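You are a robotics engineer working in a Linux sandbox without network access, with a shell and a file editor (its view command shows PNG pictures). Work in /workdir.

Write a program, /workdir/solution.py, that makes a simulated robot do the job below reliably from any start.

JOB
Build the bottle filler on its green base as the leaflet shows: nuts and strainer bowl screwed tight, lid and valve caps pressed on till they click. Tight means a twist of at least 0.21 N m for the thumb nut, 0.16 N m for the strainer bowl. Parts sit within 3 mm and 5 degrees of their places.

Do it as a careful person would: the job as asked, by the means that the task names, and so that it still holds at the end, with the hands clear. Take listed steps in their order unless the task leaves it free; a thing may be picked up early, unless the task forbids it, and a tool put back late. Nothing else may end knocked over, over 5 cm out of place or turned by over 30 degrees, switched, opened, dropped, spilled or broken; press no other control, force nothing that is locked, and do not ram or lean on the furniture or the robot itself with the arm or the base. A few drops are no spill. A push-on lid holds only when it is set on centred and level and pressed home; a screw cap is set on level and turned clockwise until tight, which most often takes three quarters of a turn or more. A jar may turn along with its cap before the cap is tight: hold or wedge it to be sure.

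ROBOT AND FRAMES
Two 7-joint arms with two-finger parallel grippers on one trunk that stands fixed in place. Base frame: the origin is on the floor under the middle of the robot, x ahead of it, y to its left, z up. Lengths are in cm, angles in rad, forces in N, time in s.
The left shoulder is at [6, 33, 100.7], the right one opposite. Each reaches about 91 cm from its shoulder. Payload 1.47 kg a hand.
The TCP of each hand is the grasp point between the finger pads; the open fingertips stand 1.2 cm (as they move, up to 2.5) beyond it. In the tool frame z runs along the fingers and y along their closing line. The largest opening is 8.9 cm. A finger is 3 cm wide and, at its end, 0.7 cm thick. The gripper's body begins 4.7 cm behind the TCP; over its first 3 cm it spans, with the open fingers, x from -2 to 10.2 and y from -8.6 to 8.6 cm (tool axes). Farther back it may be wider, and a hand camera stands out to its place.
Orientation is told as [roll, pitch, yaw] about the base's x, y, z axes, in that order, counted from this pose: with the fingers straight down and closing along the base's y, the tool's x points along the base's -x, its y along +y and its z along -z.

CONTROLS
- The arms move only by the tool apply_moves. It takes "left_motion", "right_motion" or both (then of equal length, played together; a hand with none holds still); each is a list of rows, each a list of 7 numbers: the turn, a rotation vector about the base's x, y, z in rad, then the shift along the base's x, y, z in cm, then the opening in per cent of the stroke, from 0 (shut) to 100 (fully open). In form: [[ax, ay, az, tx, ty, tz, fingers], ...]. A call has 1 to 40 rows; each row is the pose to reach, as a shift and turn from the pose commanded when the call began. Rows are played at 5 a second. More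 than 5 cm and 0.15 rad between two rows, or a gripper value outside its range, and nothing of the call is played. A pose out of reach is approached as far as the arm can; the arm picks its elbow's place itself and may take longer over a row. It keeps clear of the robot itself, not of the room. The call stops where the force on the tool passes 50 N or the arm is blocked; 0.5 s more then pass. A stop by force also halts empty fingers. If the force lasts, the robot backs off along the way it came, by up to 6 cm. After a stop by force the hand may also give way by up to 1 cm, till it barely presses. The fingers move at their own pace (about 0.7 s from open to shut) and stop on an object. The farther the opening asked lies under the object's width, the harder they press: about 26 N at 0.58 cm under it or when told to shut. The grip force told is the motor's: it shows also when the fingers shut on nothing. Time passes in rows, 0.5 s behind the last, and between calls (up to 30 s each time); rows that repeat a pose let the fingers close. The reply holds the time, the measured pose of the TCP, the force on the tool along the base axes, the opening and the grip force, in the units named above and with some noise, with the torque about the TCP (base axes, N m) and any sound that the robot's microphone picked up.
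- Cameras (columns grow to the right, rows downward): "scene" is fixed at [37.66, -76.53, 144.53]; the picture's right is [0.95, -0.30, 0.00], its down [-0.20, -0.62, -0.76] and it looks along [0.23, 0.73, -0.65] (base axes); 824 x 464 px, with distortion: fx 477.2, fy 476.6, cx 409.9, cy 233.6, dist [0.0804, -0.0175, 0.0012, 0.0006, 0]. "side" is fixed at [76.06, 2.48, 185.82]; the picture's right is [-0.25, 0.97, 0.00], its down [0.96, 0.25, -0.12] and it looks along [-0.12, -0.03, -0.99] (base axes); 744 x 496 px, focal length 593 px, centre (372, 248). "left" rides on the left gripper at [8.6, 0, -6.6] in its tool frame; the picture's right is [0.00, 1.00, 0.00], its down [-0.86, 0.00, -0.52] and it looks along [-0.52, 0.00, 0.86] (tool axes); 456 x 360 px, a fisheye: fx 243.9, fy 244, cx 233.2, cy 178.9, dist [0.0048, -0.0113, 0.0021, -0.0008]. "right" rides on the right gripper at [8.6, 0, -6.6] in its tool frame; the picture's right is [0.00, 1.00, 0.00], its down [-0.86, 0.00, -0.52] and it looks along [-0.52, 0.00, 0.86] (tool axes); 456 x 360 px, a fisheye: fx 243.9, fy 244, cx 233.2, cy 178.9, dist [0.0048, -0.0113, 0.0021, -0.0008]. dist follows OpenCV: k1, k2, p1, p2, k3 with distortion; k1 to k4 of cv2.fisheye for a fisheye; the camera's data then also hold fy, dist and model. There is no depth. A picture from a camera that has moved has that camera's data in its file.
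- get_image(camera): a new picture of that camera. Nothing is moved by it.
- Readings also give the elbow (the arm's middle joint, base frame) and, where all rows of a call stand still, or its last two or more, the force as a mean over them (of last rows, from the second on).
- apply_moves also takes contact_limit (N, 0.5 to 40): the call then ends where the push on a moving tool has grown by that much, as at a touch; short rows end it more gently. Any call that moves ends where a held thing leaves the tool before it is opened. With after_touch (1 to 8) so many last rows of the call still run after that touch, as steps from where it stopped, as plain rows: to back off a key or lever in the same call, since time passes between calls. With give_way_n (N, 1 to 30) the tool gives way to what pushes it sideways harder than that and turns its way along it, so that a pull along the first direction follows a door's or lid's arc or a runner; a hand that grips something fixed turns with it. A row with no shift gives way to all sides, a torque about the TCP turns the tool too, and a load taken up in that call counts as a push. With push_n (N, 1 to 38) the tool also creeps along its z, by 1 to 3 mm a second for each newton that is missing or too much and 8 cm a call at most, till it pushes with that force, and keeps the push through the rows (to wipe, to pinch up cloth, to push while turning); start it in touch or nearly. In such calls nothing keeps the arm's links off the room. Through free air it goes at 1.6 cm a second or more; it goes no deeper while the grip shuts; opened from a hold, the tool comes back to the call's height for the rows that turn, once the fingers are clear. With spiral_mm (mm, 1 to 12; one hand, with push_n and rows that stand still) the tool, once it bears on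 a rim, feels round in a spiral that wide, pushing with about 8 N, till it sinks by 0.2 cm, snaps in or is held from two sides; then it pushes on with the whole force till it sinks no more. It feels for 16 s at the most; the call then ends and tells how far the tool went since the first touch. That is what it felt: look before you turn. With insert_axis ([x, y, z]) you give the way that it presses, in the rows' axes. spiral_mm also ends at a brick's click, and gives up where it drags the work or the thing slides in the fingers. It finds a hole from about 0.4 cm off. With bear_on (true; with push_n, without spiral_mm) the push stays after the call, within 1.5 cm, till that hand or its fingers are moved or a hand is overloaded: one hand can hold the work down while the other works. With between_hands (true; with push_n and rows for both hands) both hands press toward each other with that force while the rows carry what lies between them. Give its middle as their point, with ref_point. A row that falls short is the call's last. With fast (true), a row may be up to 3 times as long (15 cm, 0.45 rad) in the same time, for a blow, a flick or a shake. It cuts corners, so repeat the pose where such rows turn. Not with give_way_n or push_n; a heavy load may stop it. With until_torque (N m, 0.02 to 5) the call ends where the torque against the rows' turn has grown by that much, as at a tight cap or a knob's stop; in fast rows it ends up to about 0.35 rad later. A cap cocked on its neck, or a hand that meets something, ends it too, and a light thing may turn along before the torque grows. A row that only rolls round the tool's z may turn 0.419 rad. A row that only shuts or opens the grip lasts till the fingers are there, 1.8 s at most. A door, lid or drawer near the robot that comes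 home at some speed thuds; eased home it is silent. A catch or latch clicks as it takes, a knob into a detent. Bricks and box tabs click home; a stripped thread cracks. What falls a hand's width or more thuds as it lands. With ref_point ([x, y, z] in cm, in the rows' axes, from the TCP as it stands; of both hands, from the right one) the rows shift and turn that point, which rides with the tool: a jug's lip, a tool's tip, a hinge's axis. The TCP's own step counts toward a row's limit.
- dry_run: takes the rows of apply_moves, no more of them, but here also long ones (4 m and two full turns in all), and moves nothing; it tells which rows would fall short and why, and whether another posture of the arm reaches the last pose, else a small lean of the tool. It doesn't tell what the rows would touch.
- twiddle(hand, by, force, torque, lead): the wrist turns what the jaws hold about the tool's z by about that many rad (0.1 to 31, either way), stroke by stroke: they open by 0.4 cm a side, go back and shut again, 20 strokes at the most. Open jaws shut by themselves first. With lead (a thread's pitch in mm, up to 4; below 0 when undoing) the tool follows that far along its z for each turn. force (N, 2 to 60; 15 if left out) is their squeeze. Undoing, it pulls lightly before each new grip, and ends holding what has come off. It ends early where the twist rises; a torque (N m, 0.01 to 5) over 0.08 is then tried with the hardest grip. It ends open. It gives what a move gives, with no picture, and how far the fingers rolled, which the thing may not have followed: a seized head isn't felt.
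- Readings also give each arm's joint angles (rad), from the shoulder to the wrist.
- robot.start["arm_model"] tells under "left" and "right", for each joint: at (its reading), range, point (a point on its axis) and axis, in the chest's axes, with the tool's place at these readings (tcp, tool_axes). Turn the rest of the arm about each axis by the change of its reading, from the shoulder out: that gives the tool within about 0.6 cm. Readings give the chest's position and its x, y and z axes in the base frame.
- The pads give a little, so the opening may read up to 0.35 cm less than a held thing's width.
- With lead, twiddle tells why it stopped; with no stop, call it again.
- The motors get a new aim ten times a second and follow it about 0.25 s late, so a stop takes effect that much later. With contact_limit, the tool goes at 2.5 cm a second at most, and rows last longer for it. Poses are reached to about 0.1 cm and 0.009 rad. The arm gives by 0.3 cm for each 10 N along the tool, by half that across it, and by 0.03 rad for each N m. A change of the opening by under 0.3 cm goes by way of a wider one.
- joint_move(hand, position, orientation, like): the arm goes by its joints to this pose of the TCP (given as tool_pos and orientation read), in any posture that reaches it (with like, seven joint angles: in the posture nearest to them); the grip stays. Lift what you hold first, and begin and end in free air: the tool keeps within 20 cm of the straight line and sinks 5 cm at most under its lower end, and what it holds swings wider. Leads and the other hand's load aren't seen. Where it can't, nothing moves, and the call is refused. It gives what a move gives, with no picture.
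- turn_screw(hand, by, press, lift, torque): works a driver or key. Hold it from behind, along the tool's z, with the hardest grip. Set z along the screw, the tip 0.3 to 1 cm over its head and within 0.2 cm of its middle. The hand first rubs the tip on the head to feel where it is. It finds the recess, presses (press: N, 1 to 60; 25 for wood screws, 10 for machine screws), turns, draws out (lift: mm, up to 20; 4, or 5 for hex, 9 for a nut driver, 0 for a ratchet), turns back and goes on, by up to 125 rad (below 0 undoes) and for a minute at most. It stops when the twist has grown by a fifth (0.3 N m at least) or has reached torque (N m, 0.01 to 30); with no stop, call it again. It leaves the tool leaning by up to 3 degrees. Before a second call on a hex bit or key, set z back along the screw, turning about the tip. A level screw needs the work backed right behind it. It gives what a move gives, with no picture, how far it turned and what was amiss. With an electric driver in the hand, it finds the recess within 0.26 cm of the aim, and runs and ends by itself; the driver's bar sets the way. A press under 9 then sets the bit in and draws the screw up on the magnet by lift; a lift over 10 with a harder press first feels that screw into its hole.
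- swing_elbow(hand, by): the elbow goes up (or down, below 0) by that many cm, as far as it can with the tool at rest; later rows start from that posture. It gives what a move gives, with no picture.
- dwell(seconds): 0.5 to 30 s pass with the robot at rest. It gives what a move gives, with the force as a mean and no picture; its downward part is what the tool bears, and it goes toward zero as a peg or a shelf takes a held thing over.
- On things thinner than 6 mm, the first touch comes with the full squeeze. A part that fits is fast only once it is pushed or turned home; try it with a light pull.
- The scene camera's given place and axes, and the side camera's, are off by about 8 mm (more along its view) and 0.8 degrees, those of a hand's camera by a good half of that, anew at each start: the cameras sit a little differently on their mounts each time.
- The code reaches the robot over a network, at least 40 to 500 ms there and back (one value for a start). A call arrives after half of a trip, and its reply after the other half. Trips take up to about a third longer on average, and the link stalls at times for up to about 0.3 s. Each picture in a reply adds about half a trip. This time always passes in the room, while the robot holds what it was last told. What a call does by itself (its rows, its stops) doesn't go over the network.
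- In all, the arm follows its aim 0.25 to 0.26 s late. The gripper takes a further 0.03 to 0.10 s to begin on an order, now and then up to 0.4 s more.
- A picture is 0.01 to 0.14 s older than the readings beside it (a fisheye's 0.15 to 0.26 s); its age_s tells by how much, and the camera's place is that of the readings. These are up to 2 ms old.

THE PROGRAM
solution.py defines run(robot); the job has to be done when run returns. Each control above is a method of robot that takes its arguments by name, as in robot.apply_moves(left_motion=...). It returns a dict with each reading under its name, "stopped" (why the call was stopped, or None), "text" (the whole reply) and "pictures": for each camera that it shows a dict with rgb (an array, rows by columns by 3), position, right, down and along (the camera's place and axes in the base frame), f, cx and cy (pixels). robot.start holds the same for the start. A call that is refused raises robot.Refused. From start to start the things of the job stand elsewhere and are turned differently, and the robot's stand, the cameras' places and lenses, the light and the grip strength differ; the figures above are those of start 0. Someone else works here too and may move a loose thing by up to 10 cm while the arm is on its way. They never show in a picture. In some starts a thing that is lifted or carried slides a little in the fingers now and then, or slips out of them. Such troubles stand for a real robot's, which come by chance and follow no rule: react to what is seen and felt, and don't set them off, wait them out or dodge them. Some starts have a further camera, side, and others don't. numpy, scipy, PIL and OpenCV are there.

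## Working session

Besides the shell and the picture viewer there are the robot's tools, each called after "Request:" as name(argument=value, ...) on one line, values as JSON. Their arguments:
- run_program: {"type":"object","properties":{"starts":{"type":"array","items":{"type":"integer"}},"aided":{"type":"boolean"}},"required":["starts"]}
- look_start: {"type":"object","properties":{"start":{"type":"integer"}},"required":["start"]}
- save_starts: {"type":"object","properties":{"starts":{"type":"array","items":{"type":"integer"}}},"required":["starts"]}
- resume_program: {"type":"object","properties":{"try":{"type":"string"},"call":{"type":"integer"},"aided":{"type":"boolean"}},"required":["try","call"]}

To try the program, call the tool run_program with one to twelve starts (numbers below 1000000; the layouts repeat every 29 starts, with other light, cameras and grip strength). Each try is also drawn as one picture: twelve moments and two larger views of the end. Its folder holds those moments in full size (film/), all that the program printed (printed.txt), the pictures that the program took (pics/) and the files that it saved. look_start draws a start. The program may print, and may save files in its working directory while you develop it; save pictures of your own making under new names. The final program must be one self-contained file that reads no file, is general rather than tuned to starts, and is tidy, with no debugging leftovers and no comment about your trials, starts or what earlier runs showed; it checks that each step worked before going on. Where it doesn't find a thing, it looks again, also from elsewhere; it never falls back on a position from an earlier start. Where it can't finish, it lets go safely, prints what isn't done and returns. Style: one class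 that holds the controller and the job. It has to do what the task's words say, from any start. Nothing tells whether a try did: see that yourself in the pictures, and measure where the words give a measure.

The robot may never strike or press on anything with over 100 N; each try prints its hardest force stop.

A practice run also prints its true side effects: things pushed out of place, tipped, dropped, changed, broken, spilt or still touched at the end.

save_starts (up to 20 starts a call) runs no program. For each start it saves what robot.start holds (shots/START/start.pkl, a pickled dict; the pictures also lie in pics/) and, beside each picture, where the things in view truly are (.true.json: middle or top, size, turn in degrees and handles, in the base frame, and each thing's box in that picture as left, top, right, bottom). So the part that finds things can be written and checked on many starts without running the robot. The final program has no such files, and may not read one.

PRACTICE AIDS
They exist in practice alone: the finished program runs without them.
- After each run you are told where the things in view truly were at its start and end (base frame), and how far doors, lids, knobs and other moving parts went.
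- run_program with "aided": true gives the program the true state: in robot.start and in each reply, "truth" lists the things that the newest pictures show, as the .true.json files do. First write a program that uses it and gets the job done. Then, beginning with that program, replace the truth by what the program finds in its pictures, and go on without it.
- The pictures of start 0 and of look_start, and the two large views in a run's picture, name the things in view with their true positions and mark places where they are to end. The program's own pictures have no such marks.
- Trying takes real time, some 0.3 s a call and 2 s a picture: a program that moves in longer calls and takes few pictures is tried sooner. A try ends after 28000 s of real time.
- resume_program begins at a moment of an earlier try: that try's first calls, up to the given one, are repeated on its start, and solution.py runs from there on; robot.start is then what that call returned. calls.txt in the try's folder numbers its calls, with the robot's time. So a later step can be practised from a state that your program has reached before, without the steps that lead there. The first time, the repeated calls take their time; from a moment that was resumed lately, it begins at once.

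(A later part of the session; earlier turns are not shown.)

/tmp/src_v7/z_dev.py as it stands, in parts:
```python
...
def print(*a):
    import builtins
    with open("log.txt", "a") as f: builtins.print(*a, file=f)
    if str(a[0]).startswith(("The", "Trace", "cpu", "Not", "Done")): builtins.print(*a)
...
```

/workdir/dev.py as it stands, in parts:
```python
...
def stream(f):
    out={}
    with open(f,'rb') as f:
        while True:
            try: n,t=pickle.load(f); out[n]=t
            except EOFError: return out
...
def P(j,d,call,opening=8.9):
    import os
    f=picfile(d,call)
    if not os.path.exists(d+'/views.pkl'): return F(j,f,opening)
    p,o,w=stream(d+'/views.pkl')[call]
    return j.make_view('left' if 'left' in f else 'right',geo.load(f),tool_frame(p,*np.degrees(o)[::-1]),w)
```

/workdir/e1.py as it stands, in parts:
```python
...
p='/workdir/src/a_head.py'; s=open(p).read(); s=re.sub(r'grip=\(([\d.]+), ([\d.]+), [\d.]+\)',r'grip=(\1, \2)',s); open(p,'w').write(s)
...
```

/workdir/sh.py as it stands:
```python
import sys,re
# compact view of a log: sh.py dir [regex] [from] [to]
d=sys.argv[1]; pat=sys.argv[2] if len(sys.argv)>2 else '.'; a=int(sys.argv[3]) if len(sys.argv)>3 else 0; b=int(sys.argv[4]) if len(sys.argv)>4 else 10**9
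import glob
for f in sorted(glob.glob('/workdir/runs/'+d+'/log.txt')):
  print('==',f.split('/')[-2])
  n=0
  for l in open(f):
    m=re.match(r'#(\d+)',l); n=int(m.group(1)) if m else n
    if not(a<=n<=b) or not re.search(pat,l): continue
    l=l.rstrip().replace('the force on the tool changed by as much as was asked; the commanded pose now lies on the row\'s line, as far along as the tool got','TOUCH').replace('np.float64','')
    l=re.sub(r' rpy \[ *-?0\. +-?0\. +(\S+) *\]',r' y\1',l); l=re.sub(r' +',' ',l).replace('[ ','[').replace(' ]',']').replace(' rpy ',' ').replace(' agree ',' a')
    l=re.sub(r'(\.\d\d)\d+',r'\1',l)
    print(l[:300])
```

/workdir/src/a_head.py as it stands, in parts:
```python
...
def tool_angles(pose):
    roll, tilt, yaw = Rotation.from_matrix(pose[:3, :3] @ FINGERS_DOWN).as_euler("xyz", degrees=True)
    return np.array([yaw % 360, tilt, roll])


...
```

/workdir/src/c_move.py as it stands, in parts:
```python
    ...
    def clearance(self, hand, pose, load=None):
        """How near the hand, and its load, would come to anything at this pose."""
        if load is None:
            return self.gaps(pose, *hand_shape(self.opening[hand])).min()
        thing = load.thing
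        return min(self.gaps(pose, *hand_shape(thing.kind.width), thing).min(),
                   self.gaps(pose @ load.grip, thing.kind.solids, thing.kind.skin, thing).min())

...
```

```bash
cd /workdir; python3 sh.py '028_start47' ' plan ' | cut -c1-220; cat > tn.py <<'E'
import re,glob,sys,numpy as np,collections
rows=collections.defaultdict(list)
for f in sorted(glob.glob('runs/%s/log.txt'%sys.argv[1])):
    L=open(f).read().split('\n')
    for i,l in enumerate(L):
        m=re.match(r'#(\d+) \S+ turned (\S+) (\S+) \[(.*)\]',l)
        if m:
            h=re.match(r'#\d+ \S+ held ([a-z ]+) \[.*\] (\S+)$',L[i+1]); ch=np.array(re.findall(r'\[([^\[]*)\] \S+$',L[i+1])[0].split(),float)
            t=np.array(m.group(4).split(),float)
            if float(m.group(3))>float(m.group(2))+.03 or np.linalg.norm(ch[3:])>.2 or float(h.group(2))<.68: print(f.split('/')[1],m.group(1),h.group(1),m.group(2),m.group(3),'turn %.1f'%np.linalg.norm(t[:3]),'chosen',ch.round(1),h.group(2),re.findall(r'\{.*\}',L[i+1]))
E
python3 tn.py '028_*' | cut -c1-170
```

```text
== 028_start47
#52 82s plan left drip pan [58.02 33.89 73.97] y-9.4 {T[-0.22 0.01 0.03] y-10 t0} [58.05 34.06 77.29] ytr [80.6 15. 0.] [69.49 -2.3 78.29] ytr [90. 15. 0.] 10.16
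#78 139s plan left bottle nest [66.67 30.33 73.97] y-5.6 {T[0.03 -0.03 0.03] y-6 t0} [66.69 30.53 78.27] ytr [84.4 15. 0.] [69.51 -2.27 79.67] ytr [90.2 15. 0.] 9.53
#101 171s plan left bottle [70.89 42.6 73.97] y0. {T[0.01 0. 0.03] y15 t0} [70.64 42.64 79.74] ytr [170. 15. 0.] [69.3 -7.82 81.54] ytr [140.2 15. 0.] 8.31
#126 211s plan left bottle [74.25 22.01 73.97] y0. {T[-0.05 -0.01 0.03] y-15 t0} [74.1 22.07 79.66] ytr [160. 10. 0.] [69.4 -2.34 81.46] ytr [120.2 10. 0.] 7.67
#149 249s plan left bottle [79.85 30.01 73.97] y0. {T[-0.05 -0.01 0.03] y-7 t0} [79.68 30.01 79.66] ytr [180. 10. 0.] [69.42 3.17 81.46] ytr [110.2 10. -0.] 7.67
#173 287s plan left thumb nut [80.17 10.78 73.97] y0. {T[-0.07 0.02 -0.02] y-14 t0} [79.83 10.78 77.1] ytr [180. 20. 0.] [65.18 24.88 77.1] ytr [200. 20. 0.] 12.22
#196 318s plan left thumb nut [81.16 4.44 73.97] y0. {T[-0.06 -0.04 -0.02] y2 t0} [80.75 4.59 77.14] ytr [160. 25. 0.] [62.22 32.83 77.14] ytr [130. 25. -0.] 13.78
#220 351s plan right column [72.98 -27.62 74.57] y0.2 {T[0.02 -0.08 0.03] y0 t0} [72.98 -28.39 88.07] ytr [270.2 35. 0.] [68.71 14.52 88.47] ytr [180. 35. 0.] 10.53
#249 405s plan right column [72.96 -22.42 74.57] y0.2 {T[0.04 -0.08 0.03] y0 t0} [72.87 -22.42 87.78] ytr [180.2 5. 0.] [69.4 -12.48 88.18] ytr [180. 5. 0.] 5.13
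#272 440s plan left manifold [58.76 4.81 73.97] y6.7 {T[-0.06 -0.01 0.03] y7 t0} [58.72 5.14 77.11] ytr [96.7 20. 0.] [69.46 1.33 91.11] ytr [89.9 20. 0.] 9.48
#299 483s plan left thumb nut [62.56 32.43 73.97] y0. {T[0.04 0.07 -0.02] y-28 t0} [62.48 32.43 76.85] ytr [180. 5. 0.] [69.41 14.53 94.16] ytr [180.1 5. 0.] 8.78
#338 702s plan left thumb nut [65.6 25.08 73.97] y0. {T[-0. 0.02 -0.02] y6 t0} [65.32 25.41 77.14] ytr [130. 25. 0.] [69.1 -12.24 94.45] ytr [140. 25. 0.] 11.52
#379 931s plan left strainer bowl [56.55 -19.32 73.97] y0. [56.49 -19.21 78.83] ytr [120. 10. 0.] [69.38 8.8 95.98] ytr [139.7 10. 0.] 7.06
#419 1075s plan right strainer [56.89 -30.14 73.97] y0. {T[-0.09 0.04 0.03] y9 t0} [56.64 -30.43 79.43] ytr [230. 25. 0.] [69.17 8.59 99.28] ytr [209.7 25. 0.] 10.38
#444 1111s plan right lid [60.72 -45.39 73.97] y0. [60.5 -45.58 76.79] ytr [220. 25. 0.] [69.24 8.63 98.44] ytr [209.7 25. 0.] 10.56
#470 1152s plan right spout [73. -32.62 74.97] y0.2 {T[0. -0.08 0.03] y0 t0} [72.92 -33.06 84.11] ytr [260.2 25. 0.] [69.38 2.53 93.66] ytr [259.7 25. 0.] 12.22
#494 1195s plan right spout [73.02 -37.42 74.97] y0.2 {T[-0.02 -0.08 0.03] y0 t0} [72.93 -37.66 84.01] ytr [250.2 15. 0.] [69.32 -2.76 93.56] ytr [239.7 15. -0.] 9.46
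#518 1236s plan right spout [73.04 -42.22 74.97] y0.2 {T[-0.04 -0.08 0.03] y0 t0} [72.95 -42.36 83.93] ytr [240.2 10. 0.] [69.37 -8.19 93.48] ytr [249.7 10. 0.] 9.39
#545 1280s plan right valve cap [65.47 -31.43 73.97] y0. {T[-0.07 -0.07 0.03] y-25 t0} [65.2 -31.65 77.3] ytr [220. 20. 0.] [69.47 2.66 95.25] ytr [259.7 20. 0.] 12.12
#568 1315s plan right valve cap [63.46 -23.08 73.97] y0. {T[0.04 -0.02 0.03] y14 t0} [63.31 -23.16 77.16] ytr [210. 10. 0.] [69.45 -2.67 95.11] ytr [239.7 10. -0.] 9.43
#591 1349s plan right valve cap [56.42 -38.18 73.97] y0. [56.33 -38.32 77.16] ytr [240. 10. 0.] [69.49 -8.18 95.11] ytr [259.7 10. 0.] 9.17
028_start47 145 bottle 0.65 0.70 turn 1.3 chosen [ 0. -0. -0. -0.  0.  0.] 0.65 ['{T[-0.02  0.04  0.03] y-54 t0}']
028_start47 169 bottle 0.67 0.72 turn 0.8 chosen [ 0. -0. -0. -0. -0.  0.] 0.67 ['{T[-0.    0.04  0.04] y-77 t0}']
028_start47 186 thumb nut 0.75 0.84 turn 2.5 chosen [-0.  -2.5  0.  -0.1 -0.   0.1] 0.84 ['{T[-0.06 -0.04  0.07] y5 t1}']
028_start47 245 column 0.94 0.95 turn 0.2 chosen [-0.  -0.  -0.  -0.1  0.   0.2] 0.94 ['{T[-0.01  0.04  0.03] y-90 t0}']
028_start47 440 strainer 0.84 0.89 turn 1.2 chosen [-0.  0.  0. -0. -0.  0.] 0.84 ['{T[ 0.03 -0.03  0.06] y-11 t0}']
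028_start48 316 thumb nut 0.86 0.90 turn 0.4 chosen [ 0.  0. -0. -0. -0.  0.] 0.86 ['{T[-0.04  0.07  0.03] y-14 t1}']
028_start48 415 thumb nut 0.85 0.90 turn 0.7 chosen [-0.  0.  0. -0. -0.  0.] 0.85 ['{T[-0.    0.04  0.04] y-15 t1}']
028_start48 418 thumb nut 0.80 0.77 turn 0.5 chosen [ 0.   0.  -0.  -0.1  0.  -0.4] 0.80 ['{T[-0.13 -0.05  0.39] y-14 t0}']
028_start49 146 bottle 0.68 0.73 turn 1.0 chosen [-0.   0.   0.   0.   0.  -0.1] 0.68 ['{T[ 0.05  0.04 -0.03] y-73 t0}']
028_start49 166 bottle 0.81 0.85 turn 0.5 chosen [ 0.   0.  -0.   0.1  0.  -0.1] 0.81 ['{T[ 0.    0.02 -0.04] y-73 t0}']
028_start49 169 bottle 0.74 0.78 turn 0.9 chosen [ 0. -0. -0. -0.  0.  0.] 0.74 ['{T[ 0.01 -0.01 -0.03] y-73 t0}']
028_start49 244 column 0.84 0.88 turn 0.4 chosen [-0. -0.  0. -0.  0. -0.] 0.84 ['{T[ 0.05 -0.04 -0.31] y270 t0}']
028_start49 247 column 0.79 0.84 turn 0.5 chosen [-0.  -0.   0.  -0.1  0.   0.1] 0.79 ['{T[-0.05 -0.07 -0.28] y270 t0}']
028_start49 250 column 0.85 0.92 turn 0.6 chosen [-0.  0. -0.  0.  0. -0.] 0.85 ['{T[-0.06 -0.03 -0.28] y-90 t0}']
028_start49 264 column 0.87 0.92 turn 0.5 chosen [-0. -0. -0. -0. -0.  0.] 0.87 ['{T[-0.02 -0.05 -0.06] y1 t0}']
028_start49 273 column 0.85 0.90 turn 0.6 chosen [ 0.   0.  -0.  -0.2  0.   0.1] 0.85 ['{T[-0.   -0.05 -0.04] y0 t0}']
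028_start49 513 spout 0.81 0.81 turn 0.1 chosen [ 0.  -0.   0.  -0.1  0.   0.2] 0.81 ['{T[ 0.07  0.04 -0.26] y0 t0}']
028_start49 540 spout 0.84 0.88 turn 0.5 chosen [ 0.  -0.   0.  -0.1  0.   0. ] 0.84 ['{T[-0.06 -0.05 -0.02] y-10 t0}']
028_start49 564 spout 0.83 0.74 turn 2.1 chosen [-0.  -0.  -0.  -0.   0.   0.2] 0.83 ['{T[ 0.01 -0.06 -0.34] y38 t0}']
028_start49 589 valve cap 0.77 0.81 turn 0.4 chosen [-0.  -0.  -0.  -0.1  0.   0.1] 0.77 []
028_start50 143 bottle 0.66 0.76 turn 1.3 chosen [-0.  -1.3  0.  -0.   0.  -0.1] 0.76 ['{T[-0.06  0.04 -0.01] y-45 t0}']
028_start50 167 bottle 0.59 0.59 turn 0.7 chosen [ 0. -0.  0.  0. -0. -0.] 0.59 ['{T[ 0.   -0.04  0.  ] y-54 t0}']
028_start50 293 column 0.79 0.91 turn 1.0 chosen [0.  1.  0.  0.1 0.  0.2] 0.91 ['{T[-0.02  0.04 -0.06] y-90 t0}']
028_start50 363 column 0.63 0.68 turn 0.7 chosen [ 0.  -0.  -0.  -0.3 -0.   0.2] 0.73 ['{T[-0.   -0.06 -0.09] y1 t1}']
028_start50 419 manifold 0.46 0.84 turn 4.7 chosen [-0.   4.7  0.   0.1 -0.   0. ] 0.84 ['{T[-0.02  0.12 -0.02] y0 t5}']
028_start50 528 strainer bowl 0.84 0.88 turn 0.4 chosen [-0.  0. -0.  0.  0. -0.] 0.84 []
028_start50 586 lid 0.73 0.86 turn 4.6 chosen [ 0.  -4.6 -0.  -0.2  0.   0.2] 0.86 []
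028_start50 683 valve cap 0.93 1.00 turn 0.7 chosen [ 0. -0. -0. -0. -0.  0.] 0.93 ['{T[ 0.02 -0.06  0.03] y8 t0}']
028_start51 74 drip pan 0.90 0.93 turn 1.6 chosen [ 0.   0.   0.  -0.1 -0.   0.7] 0.90 ['{T[-0.06 -0.01 -0.65] y0 t1}']
028_start51 99 bottle nest 0.70 0.74 turn 1.2 chosen [ 0.  -0.  -0.  -0.   0.   0.2] 0.70 ['{T[ 0.01 -0.   -0.21] y180 t2}']
028_start51 102 bottle nest 0.64 0.77 turn 2.0 chosen [ 0.   2.  -0.   0.1  0.   0.1] 0.77 ['{T[-0.04  0.02 -0.2 ] y180 t2}']
028_start51 125 bottle 0.84 0.91 turn 0.7 chosen [ 0.   0.7  0.  -0.  -0.   0.2] 0.91 ['{T[-0.    0.08 -0.05] y-30 t0}']
028_start51 174 bottle 0.66 0.67 turn 1.3 chosen [ 0.  -0.  -0.   0.1  0.  -0.1] 0.66 ['{T[-0.04 -0.   -0.01] y-46 t0}']
028_start51 247 column 0.93 0.88 turn 0.2 chosen [-0.  -0.   0.  -0.2 -0.   0.2] 0.93 ['{T[ 0.06  0.03 -0.29] y-90 t0}']
028_start51 353 thumb nut 0.80 0.86 turn 1.1 chosen [-0. -0.  0. -0.  0.  0.] 0.80 ['{T[0.11 0.05 0.18] y4 t1}']
028_start51 394 strainer bowl 0.34 0.43 turn 1.1 chosen [ 0.  -0.1 -0.  -1.  -0.   2.7] 0.89 []
028_start51 464 lid 0.84 0.83 turn 2.4 chosen [-0.   0.   0.  -0.1 -0.   0.3] 0.84 []
028_start51 467 lid 0.87 0.94 turn 2.5 chosen [-0.   2.5  0.   0.1  0.  -0. ] 0.94 []
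028_start51 543 spout 0.85 0.89 turn 0.2 chosen [-0. -0.  0. -0.  0.  0.] 0.85 ['{T[-0.02 -0.07 -0.04] y40 t0}']
028_start51 610 valve cap 0.75 0.80 turn 0.6 chosen [ 0.  -0.  -0.  -0.1 -0.   0.1] 0.75 ['{T[-0.05 -0.11 -0.01] y47 t0}']
028_start51 613 valve cap 0.77 0.82 turn 0.6 chosen [ 0.   0.  -0.  -0.1  0.   0.1] 0.77 ['{T[-0.01 -0.12  0.03] y47 t0}']
028_start52 172 bottle 0.64 0.72 turn 1.3 chosen [ 0.  -1.3 -0.  -0.   0.  -0.1] 0.72 ['{T[-0.06 -0.01  0.02] y-47 t0}']
028_start52 212 thumb nut 0.70 0.74 turn 1.1 chosen [ 0.   0.   0.  -0.2  0.   0.2] 0.70 ['{T[-0.04  0.01  0.01] y-29 t0}']
028_start52 238 thumb nut 0.89 0.91 turn 0.8 chosen [-0.   0.  -0.  -0.2  0.   0.2] 0.89 ['{T[ 0.02 -0.02  0.03] y-22 t0}']
028_start52 298 column 0.86 0.90 turn 0.0 chosen [-0.  0.  0. -0. -0.  0.] 0.86 ['{T[0.06 0.05 0.03] y0 t0}']
028_start52 566 spout 0.75 0.81 turn 1.6 chosen [-0. -0.  0. -0. -0.  0.] 0.75 ['{T[-0.01 -0.07 -0.05] y50 t0}']
028_start52 572 spout 0.74 0.79 turn 1.2 chosen [-0. -0.  0. -0.  0.  0.] 0.74 ['{T[ 0.01  0.01 -0.02] y50 t0}']
028_start52 593 valve cap 0.86 0.95 turn 2.2 chosen [ 0.  -2.2 -0.  -0.2  0.   0.1] 0.95 []
028_start52 602 valve cap 0.74 0.84 turn 1.0 chosen [ 0.   1.  -0.   0.1  0.  -0. ] 0.84 []
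028_start52 619 valve cap 0.88 0.88 turn 0.3 chosen [-0.  -0.  -0.  -0.2  0.   0.2] 0.88 ['{T[-0.06 -0.1   0.09] y42 t1}']
028_start52 622 valve cap 0.80 0.84 turn 0.6 chosen [ 0.  0. -0.  0.  0. -0.] 0.80 ['{T[-0.    0.08  0.24] y42 t0}']
028_start52 639 valve cap 0.81 0.89 turn 1.8 chosen [ 0.  -1.8  0.  -0.2 -0.   0.2] 0.89 ['{T[ 0.03  0.02 -0.  ] y-8 t0}']
028_start52 645 valve cap 0.87 0.91 turn 1.1 chosen [-0. -0. -0.  0. -0.  0.] 0.87 ['{T[0.06 0.12 0.16] y62 t2}']
```

```bash
cd /workdir; cat mock.py; cat dev.py | head -60; cat ed.py; python3 -c "import mujoco" 
```

```text
"""kinematic dry run of the planner on the worlds of runs: mock.py RUNGLOB..."""
from dev import *
from multiprocessing import Pool
import dev
class Fake:
    Refused=RuntimeError
    def __init__(s,j): s.j=j; s.pose={h:j.rest_pose(h) for h in HANDS}; s.t=0; s.open={h:8.9 for h in HANDS}
    def reply(s):
        r={'stopped':None,'text':'rolled: 0.1 rose to the torque','time_s':s.t,'left_elbow':[0,33,130]}
        for h in HANDS:
            y,t,ro=np.radians(tool_angles(s.pose[h])); r[h+'_orientation']=[ro,t,y]; r[h+'_tool_pos']=s.pose[h][:3,3]
            r[h+'_grip_width']=s.open[h]; r[h+"_joint angles"]=[0]*7; r[h+'_finger_force']=0; r[h+'_wrist_force']=r[h+'_torque']=[0,0,0]
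        return r
    def apply_moves(s,left_motion=None,right_motion=None,**o):
        h='left' if left_motion else 'right'; rows=np.array(left_motion or right_motion)
        d=np.diff(np.vstack([np.zeros(7),rows]),axis=0)
        assert np.linalg.norm(d[:,3:6],axis=1).max()<=5
        ps=[s.pose[h]]+[stepped(s.pose[h],r[:6]) for r in rows]
        assert max(np.linalg.norm(step_to(a,b)[:3]) for a,b in zip(ps,ps[1:]))<=.15
        sp=min(s.j.spare_reach(h,p) for p in ps)
        if sp<0.2: print('  SPARE',sp)
        s.pose[h]=ps[-1]; s.t+=.2*len(rows)+.8
        if o.get('contact_limit')==5 and (len(rows)==1 or np.allclose(rows[-1],rows[-2])): s.pose[h]=shifted(ps[-1],UP*.6); s.j.touch=True
        o=rows[-1,6]*.089
        s.open[h]=o+.9 if s.j.held or abs(o-s.open[h]+.9+SPREAD)<.05 or (abs(o+.9-s.open[h])<.05) else o
        r=s.reply()
        if s.j.__dict__.pop('touch',0): r['stopped']='touch'
        return r
    def twiddle(s,**k): return s.reply()
class Mock(BottleFiller):
    def look(s,h): return Record(at=s.measured(h))
    def tool(s,v): return v.at
    def take_stock(s,v): pass
    def confirm(s,v,t,needed=0): return t.pose
    def fit(s,v,t,doubt,axes=None,start=None,loyal=0): return Record(pose=t.pose if start is None else start,agree=1,count=1)
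    def traced(s,*a): return None
    def press_home(s,p): return True
    def screw_tight(s,t,seat,*a): t.pose=shifted(t.pose,-a[2]*UP); return True
    def checkpoint(s,**k):
        b=io.BytesIO(); dev._P(b).dump(k); restore(Record(start=0),b.getvalue())
    def note(s,*a):
        if a[0]=='plan': print('%4.0f'%s.robot.t,a[1],a[2].kind.name,a[2].pose[:2,3].round(0),'take',tool_angles(a[3])[:2].round(0),'put',tool_angles(a[4])[:2].round(0),'cost %.1f'%a[5],end=' ')
        if a[0]=='placed': print('->',a[1].pose[:3,3].round(0),'cpu %.1f'%(time.process_time()-s.t0),s.info); s.t0=time.process_time(); s.info=''
    def route(s,h,a,g,load,**k):
        p=super().route(h,a,g,load,**k)
        if p is None: print('(no route%s)'%(' PLANNED' if load is None or load is s.held else ''),end=' ')
        elif s.held:
            P=np.array([(q@s.held.grip)[:3,3] for q in p]); s.info='len %.0f maxz %.0f minx %.0f gap %.1f'%(np.linalg.norm(np.diff(P,axis=0),axis=1).sum(),P[:,2].max()-74,P[:,0].min(),min(s.clearance(h,q,load) for q in p[3:-4] or p))
        return p
def world(d):
    j=state(d,51); j.__class__=Mock; j.arm_error={h:np.zeros(3) for h in HANDS}
    j.robot=Fake(j); j.reading=j.robot.reply(); j.aim=dict(j.robot.pose); j.done=1; j.t0=time.process_time(); j.info=''
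    return j
def go(d):
    import contextlib
    b=io.StringIO()
    with contextlib.redirect_stdout(b):
        j=world(d); print('START',d[-12:])
        try: j.upto(21)
        except Exception:
            import traceback; print(traceback.format_exc())
    return b.getvalue()
if __name__=='__main__':
    with Pool(2) as p:
        for m in p.imap(go,[d for a in sys.argv[1:] for d in sorted(glob.glob('/workdir/runs/'+a))]): print(m,flush=True)
import glob,time,sys,json,pickle
import geo
exec(''.join(open(f).read() for f in sorted(glob.glob('/workdir/src/[a-z]_*.py'))))
np.set_printoptions(suppress=True,precision=2,linewidth=200)
def mk(s=0):
    return BottleFiller(Record(start=geo.start(s),Refused=RuntimeError))
MOUNT0=np.array([[0,-.8556,-.5177,8.6],[1,0,0,0],[0,-.5177,.8556,-6.6],[0,0,0,1.]]); MOUNT0[:3,:3]=Rotation.from_matrix(MOUNT0[:3,:3]).as_matrix()
def F(j,f,opening=8.9):
    """a view from a picture file alone"""
    pic=geo.load(f); return j.make_view('left' if 'left' in f else 'right',pic,j.camera_pose(pic)@inverse(MOUNT0),opening)
def stream(f):
    out={}
    with open(f,'rb') as f:
        while True:
            try: n,t=pickle.load(f); out[n]=t
            except EOFError: return out
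def overlay(j,v,things,s=2,crop=None,gain=1.4,label=''):
    im=cv2.resize(np.clip(v.lens['rgb'][:,:,::-1]*float(gain),0,255).astype(np.uint8),None,fx=s,fy=s,interpolation=cv2.INTER_CUBIC)
    for t in things:
        e=j.visible_edges(v,t,t.pose)
        for u in j.project(v,place(t.pose,e[:,:3])): cv2.circle(im,tuple(np.round(((u+.5)*s-.5)*16).astype(int).tolist()),13,(0,255,0) if t.kind.colour in('red','orange') else (255,0,255),-1,cv2.LINE_AA,4)
    if crop:
        u=((j.project(v,place(things[0].pose,things[0].kind.solids[0,:3]))+.5)*s)
        im=cv2.getRectSubPix(im,(crop,crop),(float(u[0]),float(u[1])))
    cv2.putText(im,label,(3,12),0,.45,(0,255,255),1)
    return im
def sheet(ims,out='v/a.png',cols=2):
    ims=list(ims)
    while len(ims)%cols: ims.append(ims[0]*0)
    cv2.imwrite(out,np.vstack([np.hstack(ims[i:i+cols]) for i in range(0,len(ims),cols)]))
import io
def rundir(run,s=None): return sorted(glob.glob(f'/workdir/runs/{run:03d}_'+('*' if s is None else f'start{s}')))[0]
def state(d,call=None):
    fs=sorted(glob.glob(d+'/state_*.pkl'))
    f=[f for f in fs if call is None or int(f[-8:-4])<=call]
    f=f[-1] if f else fs[0]
    j=restore(Record(start=None,Refused=RuntimeError),open(f,'rb').read())
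    for t in j.things:
        t.kind=KINDS[t.kind.name]
    if hasattr(j,'mount_error'): j.mount={h:MOUNT0@j.mount_error[h] for h in HANDS}; j.snapped=False
    return j
def picfile(d,call):
    calls=[int(l.split()[0]) for l in open(d+'/calls.txt') if 'get_image' in l]
    fs=[f for f in sorted(glob.glob(d+'/pics/*.png')) if '/000_' not in f]
    return fs[calls.index(call)-(len(calls)-len(fs))]
def P(j,d,call,opening=8.9):
    import os
    f=picfile(d,call)
    if not os.path.exists(d+'/views.pkl'): return F(j,f,opening)
    p,o,w=stream(d+'/views.pkl')[call]
    return j.make_view('left' if 'left' in f else 'right',geo.load(f),tool_frame(p,*np.degrees(o)[::-1]),w)
def sub(p,a,b,n=1):
    p='/workdir/src/'+p; s=open(p).read(); assert s.count(a)>=1,(p,a); assert n is None or s.count(a)==n,(p,a,s.count(a)); open(p,'w').write(s.replace(a,b))
def between(p,a,b,new):
    p='/workdir/src/'+p; s=open(p).read(); i=s.index(a); k=s.index(b,i) if b else len(s); open(p,'w').write(s[:i]+new+s[k:])
```

View /workdir/runs/028_start50/film.png

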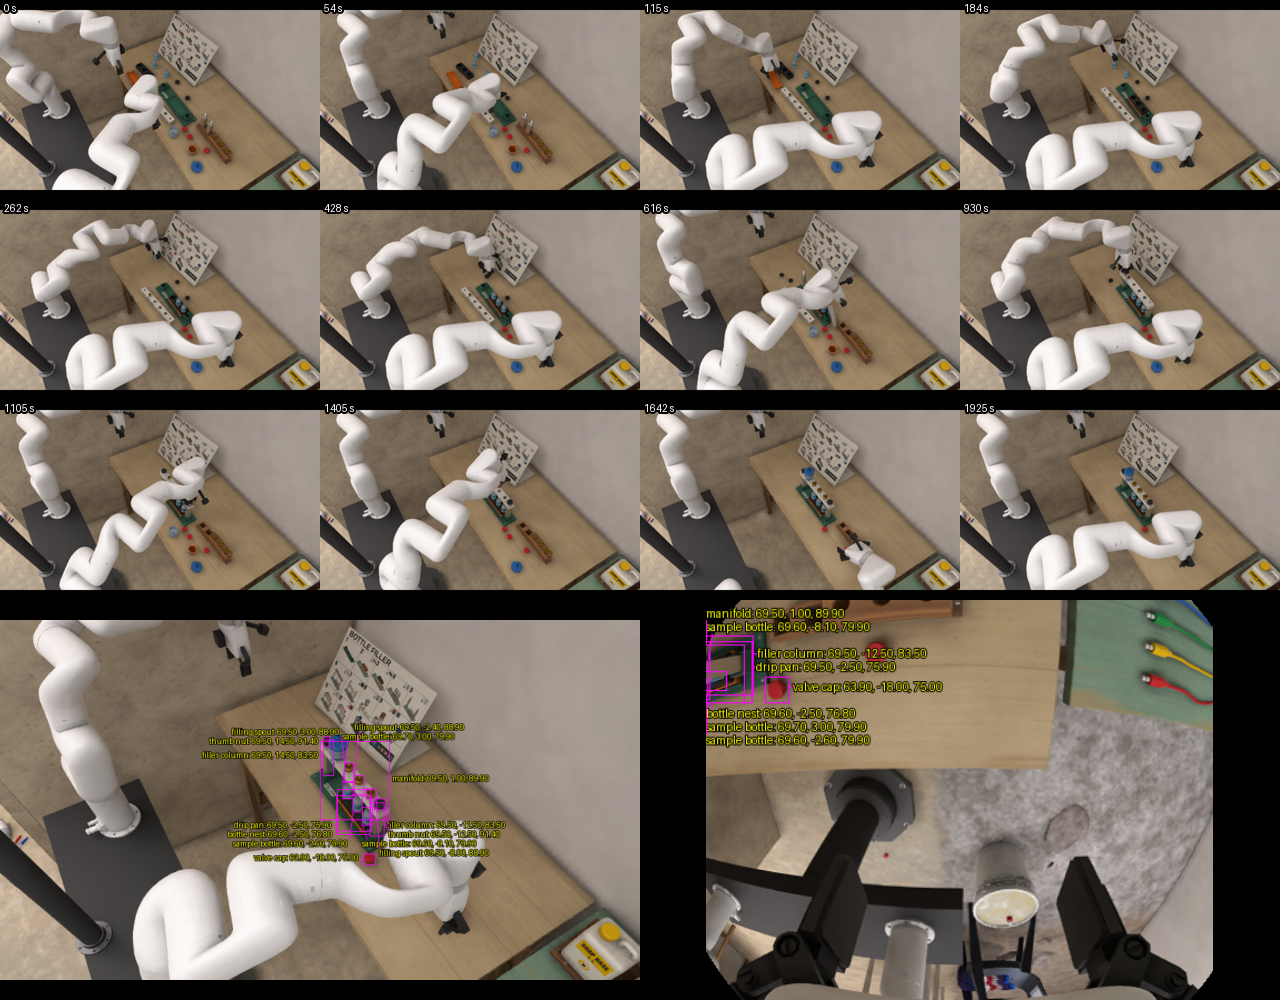

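```bash
cd /workdir; cat > sl.py <<'E'
from dev import *
import re
for f in sorted(glob.glob('runs/02[478]_*/log.txt')+glob.glob('runs/029_*/log.txt')):
    d=f[:-8]
    try: A=stream(d+'/arms.pkl')
    except Exception: continue
    for l in open(f):
        m=re.match(r'#(\d+) \S+ slipped ([a-z ]+)',l)
        if m:
            n=int(m.group(1)); p=max(k for k in A if k<n); print(d[5:],m.group(2),n)
            for k in (p,n):
                r=A[k]; h='left' if 'left hand' in A[n]['text'] or (r['left_grip_width']<8 and r['left_finger_force']>5) else 'right'
                print('   ',k,h,r['time_s'],r[h+'_tool_pos'],r[h+'_grip_width'],r[h+'_finger_force'],r['stopped'], re.findall('heard.*',r['text']))
E
python3 sl.py | cut -c1-170; python3 sh.py 028_start51 . 388 400 | cut -c1-200
```

```text
024_start29 thumb nut  197
    196 left 345.2 [78.39, 6.47, 81.27] 3.08 19.5 None []
    197 left 348.7 [67.51, 25.54, 80.09] 2.09 0.1 stopped in row 12 (left hand): the held thing left the tool; the commanded pose is now the measured one []
024_start29 column  295
    293 right 513.7 [72.81, -22.46, 87.83] 2.53 17.2 None []
    295 right 516.1 [72.8, -22.42, 92.59] 1.63 0.1 stopped in row 5 (right hand): the held thing left the tool; the commanded pose is now the measured one []
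024_start32 bottle  120
    119 left 245.0 [74.33, 31.89, 82.48] 2.94 27.3 None []
    120 left 249.0 [68.14, 3.76, 87.19] 2.02 0.1 stopped in row 17 (left hand): the held thing left the tool; the commanded pose is now the measured one []
024_start36 valve cap  598
    597 right 1442.9 [67.79, -21.65, 84.19] 2.96 21.0 None []
    598 right 1445.5 [66.77, -24.84, 99.75] 2.06 0.1 stopped in row 10 (right hand): the held thing left the tool; the commanded pose is now the measured one ['heard: thu
024_start38 valve cap  600
    599 right 1505.8 [65.05, -25.77, 81.22] 2.95 27.6 None []
    600 right 1508.3 [64.88, -19.23, 99.63] 2.08 0.2 stopped in row 10 (right hand): the held thing left the tool; the commanded pose is now the measured one ['heard: thu
027_start40 bottle  177
    176 left 327.8 [75.84, 26.9, 82.71] 2.98 22.8 None []
    177 right 330.8 [52.86, -41.19, 104.94] 8.88 0.1 None []
027_start41 drip pan  76
    74 left 169.0 [69.67, -0.94, 85.44] 5.54 0.2 None []
    76 left 170.7 [69.62, -0.9, 85.29] 4.67 0.1 stopped in row 1 (left hand): the held thing left the tool; the commanded pose is now the measured one []
027_start41 column  307
    305 right 610.3 [72.77, -22.53, 87.75] 2.51 27.9 None []
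    307 right 613.3 [72.75, -22.53, 92.4] 1.66 0.0 stopped in row 5 (right hand): the held thing left the tool; the commanded pose is now the measured one []
027_start43 bottle nest  100
    99 left 189.1 [65.63, 36.58, 82.15] 4.82 21.7 None []
    100 left 191.2 [66.02, 38.22, 91.85] 3.95 0.1 stopped in row 8 (left hand): the held thing left the tool; the commanded pose is now the measured one []
028_start48 bottle nest  90
    88 left 163.7 [65.69, 31.93, 79.81] 4.78 23.3 None []
    90 left 166.7 [64.72, 30.15, 82.35] 3.91 0.2 stopped in row 2 (left hand): the held thing left the tool; the commanded pose is now the measured one []
028_start48 bottle  151
    150 left 281.8 [79.43, 30.07, 83.48] 2.92 0.1 None []
    151 left 283.0 [79.49, 30.08, 86.12] 2.07 0.0 stopped in row 3 (left hand): the held thing left the tool; the commanded pose is now the measured one []
028_start48 thumb nut  453
    452 left 958.0 [63.57, 25.28, 83.71] 3.11 25.0 None []
    453 left 962.1 [67.02, -4.87, 96.53] 2.12 0.0 stopped in row 17 (left hand): the held thing left the tool; the commanded pose is now the measured one ['heard: thud, t
028_start50 thumb nut  183
    182 left 309.6 [79.83, 19.05, 80.1] 3.04 19.0 None []
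    183 left 312.0 [65.54, 24.98, 80.76] 2.17 0.1 stopped in row 9 (left hand): the held thing left the tool; the commanded pose is now the measured one []
028_start50 column  315
    314 right 563.2 [71.15, -17.55, 93.94] 2.53 18.9 None []
    315 right 564.2 [70.35, -15.0, 94.74] 1.62 0.0 None []
028_start50 valve cap  685
    684 right 1615.8 [63.42, -23.61, 84.11] 3.0 19.9 None []
    685 right 1618.3 [64.09, -19.65, 99.65] 2.09 0.1 stopped in row 10 (right hand): the held thing left the tool; the commanded pose is now the measured one ['heard: thu
028_start52 bottle  113
    111 left 190.1 [72.08, 41.11, 81.28] 2.94 22.0 None []
    113 left 193.8 [69.27, 36.75, 83.3] 2.06 0.1 stopped in row 2 (left hand): the held thing left the tool; the commanded pose is now the measured one []
== 028_start51
#389 975s gripped 5.20 22.10 strainer bowl [56.49 -21.49 74.02] y0. [[56.54 -21.71 74.12] [-1.3 -1.2 0.1] a0.79 n 187]
#391 977s turned 0.95 0.95 [0.02 0.02 -0. -0. 0. -0.]
#391 977s held strainer bowl [56.45 -21.5 75.43] [-0.1 0.3 0.1] 5.20 [-0. -0. 0. -0. 0. 0.] 0.95
#394 983s turned 0.34 0.43 [-0.02 -1.08 0. -0.14 -0.03 -0.19]
#394 983s held strainer bowl [66.62 3.55 93.53] [-0.3 -0. 39.] 5.08 [0. -0.13 -0. -1. -0.03 2.68] 0.89
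#397 987s turned 0.89 0.90 [-0. -0.02 0. 0. -0. -0.01]
#397 987s held strainer bowl [66.9 3.48 93.6] [-0.3 0.2 38.8] 5.08 [0. -0. 0. -0. 0. 0.01] 0.89
#400 992s turned 0.85 0.86 [0.11 -0.62 0. 0.08 -0. 0.03]
#400 992s held strainer bowl [69.39 8.4 92.48] [-0.1 0.2 50.] 5.08 [0. 0. -0. 0.02 0.01 -0.01] 0.85
```

```bash
cd /workdir; export OMP_NUM_THREADS=1 OPENBLAS_NUM_THREADS=1; python3 - <<'E'
s=open('mock.py').read()
a=s.index("            P=np.array([(q@s.held.grip)"); b=s.index("        return p\ndef world")
s=s[:a]+'''            P=np.array([(q@s.held.grip)[:3,3] for q in [a]+p]); L=np.linalg.norm(np.diff(P,axis=0),axis=1); H=(P[1:,2]+P[:-1,2])/2-74
            C=[i for i in range(1,len(P)) if L[i-1]<1e-6]
            s.info='len %.0f high %.0f gap %.1f '%(L.sum(),(L*np.clip((H-4)/12,0,1)).sum(),min(s.clearance(h,q,load) for q in p[3:-4] or p))+' '.join('(%.0f %.0f %.0f t%.0f y%.0f)'%(*(P[i]-(0,0,74)),*tool_angles(p[i-1])[[1,0]]) for i in C[:-1])
'''+s[b:]
open('mock.py','w').write(s)
E
time python3 mock.py '028_start4[79]' | cut -c1-230
```

```text
START /028_start47
   0 left drip pan [58. 34.] take [81. 15.] put [90. 15.] cost 10.2 -> [69. -2. 75.] cpu 0.9 len 56 high 13 gap 3.5 (58 41 7 t15 y81) (69 5 7 t15 y90)
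  31 left bottle nest [67. 30.] take [84. 15.] put [90. 15.] cost 9.5 -> [69. -2. 75.] cpu 0.6 len 42 high 10 gap 7.5 (63 28 7 t15 y84) (64 28 7 t15 y90) (69 -2 7 t15 y90)
  60 left bottle [71. 43.] take [170.  15.] put [140.  15.] cost 8.3 -> [69. -8. 76.] cpu 2.3 len 55 high 10 gap 4.2 (64 18 7 t15 y170) (64 18 7 t15 y140) (69 -8 7 t15 y140)
  96 left bottle [74. 22.] take [160.  10.] put [120.  10.] cost 7.6 -> [69. -2. 76.] cpu 1.8 len 40 high 9 gap 7.5 (68 22 7 t10 y160) (63 -2 7 t10 y120)
 126 left bottle [80. 30.] take [180.  10.] put [110.  10.] cost 7.7 -> [69.  3. 76.] cpu 1.2 len 40 high 7 gap 3.4 (64 18 7 t10 y180) (64 18 7 t10 y110) (69 3 7 t10 y110)
 160 left thumb nut [80. 11.] take [180.  20.] put [200.  20.] cost 12.2 -> [66. 25. 74.] cpu 2.2 len 28 high 0 gap 2.9 (80 11 4 t20 y180) (72 25 4 t20 y200) (66 25 4 t20 y200)
 187 left thumb nut [81.  4.] take [160.  25.] put [130.  25.] cost 13.8 -> [62. 32. 74.] cpu 2.4 len 43 high 7 gap 3.6 (81 11 7 t25 y160) (62 32 7 t25 y130)
 215 right column [ 73. -28.] take [270.  35.] put [180.  35.] cost 10.5 -> [69. 15. 75.] cpu 1.8 len 56 high 17 gap 1.1 (67 -28 8 t35 y270) (63 15 8 t35 y180)
 257 right column [ 73. -22.] take [180.   5.] put [180.   5.] cost 5.1 -> [ 69. -12.  75.] cpu 0.5 len 14 high 3 gap 1.9 (69 -12 8 t5 y180)
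 289 left manifold [59.  5.] take [97. 20.] put [90. 20.] cost 9.5 -> [69.  1. 88.] cpu 1.1 len 30 high 22 gap 1.5 (59 5 19 t20 y97) (69 1 19 t20 y90)
 326 left thumb nut [62. 32.] take [180.   5.] put [180.   5.] cost 8.8 -> [69. 15. 91.] cpu 3.2 len 33 high 24 gap 2.0 (62 26 19 t5 y180) (69 15 19 t5 y180)
 355 left thumb nut [66. 25.] take [130.  25.] put [140.  25.] cost 11.5 -> [ 69. -12.  91.] cpu 2.4 len 58 high 50 gap 2.2 (60 25 19 t25 y130) (69 -12 19 t25 y140)
 383 left strainer bowl [ 57. -19.] take [120.  10.] put [140.  10.] cost 7.1 -> [69.  9. 91.] cpu 2.0 len 46 high 37 gap 1.7 (58 -15 19 t10 y120) (69 9 19 t10 y140)
 411 right strainer [ 57. -30.] take [230.  25.] put [210.  25.] cost 10.4 -> [69.  9. 92.] cpu 1.8 len 58 high 44 gap 3.2 (67 7 31 t25 y210)
 445 right lid [ 61. -45.] take [220.  25.] put [210.  25.] cost 10.4 -> [69.  9. 96.] cpu 2.2 len 81 high 56 gap 4.0 (61 -45 7 t25 y220) (64 -23 7 t25 y220) (64 -23 25 t25 y210) (69 9 25 t25 y210)
 478 right spout [ 73. -33.] take [260.  25.] put [260.  25.] cost 12.5 -> [69.  3. 85.] cpu 4.5 len 49 high 42 gap 2.6 (64 -18 14 t25 y260) (64 -18 20 t25 y260) (69 3 20 t25 y260)
 515 right spout [ 73. -37.] take [250.  15.] put [240.  15.] cost 9.5 -> [69. -2. 85.] cpu 2.6 len 48 high 40 gap 2.9 (64 -18 14 t15 y250) (64 -18 20 t15 y240) (69 -2 20 t15 y240)
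 550 right spout [ 73. -42.] take [240.  10.] put [250.  10.] cost 9.3 -> [69. -8. 85.] cpu 1.7 len 47 high 37 gap 2.4 (64 -18 14 t10 y240) (64 -18 20 t10 y250) (69 -8 20 t10 y250)
 588 right valve cap [ 65. -31.] take [220.  20.] put [260.  20.] cost 12.2 -> [69.  3. 92.] cpu 4.4 len 54 high 41 gap 3.3 (64 -23 7 t20 y220) (64 -23 22 t20 y260) (69 3 22 t20 y260)
 617 right valve cap [ 63. -23.] take [210.  10.] put [240.  10.] cost 9.4 -> [69. -2. 92.] cpu 3.5 len 45 high 36 gap 3.1 (64 -23 7 t10 y210) (64 -23 22 t10 y240) (69 -3 22 t10 y240)
 647 right valve cap [ 56. -38.] take [240.  10.] put [260.  10.] cost 9.1 -> [69. -8. 92.] cpu 2.7 len 52 high 36 gap 6.3 (64 -28 7 t10 y240) (64 -28 22 t10 y260) (69 -8 22 t10 y260)

START /028_start49
   0 left drip pan [58. 31.] take [90. 15.] put [90. 15.] cost 11.2 -> [69. -2. 75.] cpu 0.8 len 53 high 12 gap 7.5 (58 38 8 t15 y90) (69 5 8 t15 y90)
  30 left bottle nest [67. 30.] take [99. 20.] put [90. 20.] cost 11.7 -> [69. -2. 75.] cpu 0.6 len 42 high 10 gap 7.5 (64 28 8 t20 y99) (64 28 8 t20 y90) (69 -2 8 t20 y90)
  60 left bottle [74. 30.] take [170.  15.] put [140.  15.] cost 8.3 -> [69. -8. 76.] cpu 2.4 len 46 high 10 gap 3.6 (64 18 8 t15 y170) (64 18 8 t15 y140) (69 -8 8 t15 y140)
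  93 left bottle [78. 37.] take [160.  10.] put [120.  10.] cost 7.6 -> [69. -2. 76.] cpu 1.7 len 48 high 9 gap 4.0 (64 18 8 t10 y160) (64 18 8 t10 y120) (69 -2 8 t10 y120)
 127 left bottle [77. 23.] take [160.  10.] put [110.  10.] cost 7.5 -> [69.  3. 76.] cpu 1.5 len 36 high 8 gap 5.0 (71 23 8 t10 y160) (63 3 8 t10 y110)
 157 left thumb nut [85.  2.] take [170.  40.] put [230.  40.] cost 19.0 -> [66. 25. 74.] cpu 1.9 len 50 high 19 gap 4.1 (85 2 10 t40 y170) (66 18 10 t40 y230) (66 25 10 t40 y230)
 186 left thumb nut [79.  1.] take [120.  30.] put [120.  30.] cost 16.0 -> [62. 32. 74.] cpu 2.7 len 46 high 8 gap 3.1 (80 3 7 t30 y120) (68 32 7 t30 y120)
 216 right column [ 73. -28.] take [270.  35.] put [180.  35.] cost 10.5 -> [69. 15. 75.] cpu 1.7 len 56 high 17 gap 1.1 (67 -28 8 t35 y270) (63 15 8 t35 y180)
 259 right column [ 73. -22.] take [180.   5.] put [180.   5.] cost 5.1 -> [ 69. -12.  75.] cpu 0.5 len 14 high 3 gap 1.9 (69 -12 8 t5 y180)
 291 left manifold [59.  5.] take [97. 20.] put [90. 20.] cost 9.5 -> [69.  1. 88.] cpu 1.1 len 30 high 21 gap 1.5 (59 5 20 t20 y97) (69 1 20 t20 y90)
 328 left thumb nut [62. 32.] take [180.   5.] put [180.   5.] cost 8.8 -> [69. 15. 91.] cpu 3.3 len 33 high 24 gap 2.0 (62 26 20 t5 y180) (69 15 20 t5 y180)
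 356 left thumb nut [66. 25.] take [130.  25.] put [140.  25.] cost 11.5 -> [ 69. -12.  91.] cpu 2.8 len 58 high 50 gap 2.2 (60 25 20 t25 y130) (69 -12 20 t25 y140)
 385 right strainer bowl [ 58. -23.] take [240.  25.] put [210.  25.] cost 9.1 -> [69.  9. 91.] cpu 2.0 len 47 high 38 gap 1.7 (58 -16 20 t25 y240) (69 9 20 t25 y210)
 419 right strainer [ 56. -31.] take [230.  25.] put [210.  25.] cost 10.4 -> [69.  9. 93.] cpu 1.8 len 64 high 46 gap 2.9 (64 -18 8 t25 y230) (64 -18 26 t25 y210) (69 9 26 t25 y210)
 452 right lid [ 57. -45.] take [220.  25.] put [210.  25.] cost 10.4 -> [69.  9. 96.] cpu 2.0 len 77 high 56 gap 3.2 (64 -28 8 t25 y220) (64 -28 26 t25 y210) (69 9 26 t25 y210)
 484 right spout [ 73. -33.] take [260.  25.] put [260.  25.] cost 12.5 -> [69.  3. 85.] cpu 4.4 len 49 high 42 gap 2.6 (64 -18 15 t25 y260) (64 -18 21 t25 y260) (69 3 21 t25 y260)
 521 right spout [ 73. -37.] take [250.  15.] put [240.  15.] cost 9.5 -> [69. -2. 85.] cpu 2.7 len 48 high 40 gap 2.9 (64 -18 15 t15 y250) (64 -18 21 t15 y240) (69 -2 21 t15 y240)
 556 right spout [ 73. -42.] take [210.  10.] put [250.  10.] cost 9.4 -> [69. -8. 85.] cpu 1.8 len 47 high 37 gap 2.4 (64 -18 15 t10 y210) (64 -18 21 t10 y250) (69 -8 21 t10 y250)
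 594 right valve cap [ 66. -41.] take [210.  20.] put [260.  20.] cost 12.2 -> [69.  3. 92.] cpu 4.8 len 63 high 47 gap 5.5 (64 -28 8 t20 y210) (64 -28 23 t20 y260) (69 3 23 t20 y260)
 626 right valve cap [ 64. -31.] take [230.  10.] put [240.  10.] cost 9.7 -> [69. -2. 92.] cpu 4.1 len 46 high 37 gap 12.0 (64 -24 23 t10 y230) (69 -3 23 t10 y240)
 655 right valve cap [ 65. -26.] take [210.  10.] put [260.  10.] cost 9.1 -> [69. -8. 92.] cpu 3.1 len 36 high 27 gap 4.9 (65 -19 23 t10 y210) (69 -8 23 t10 y260)

real	0m48.645s
user	1m34.070s
sys	0m0.080s
```

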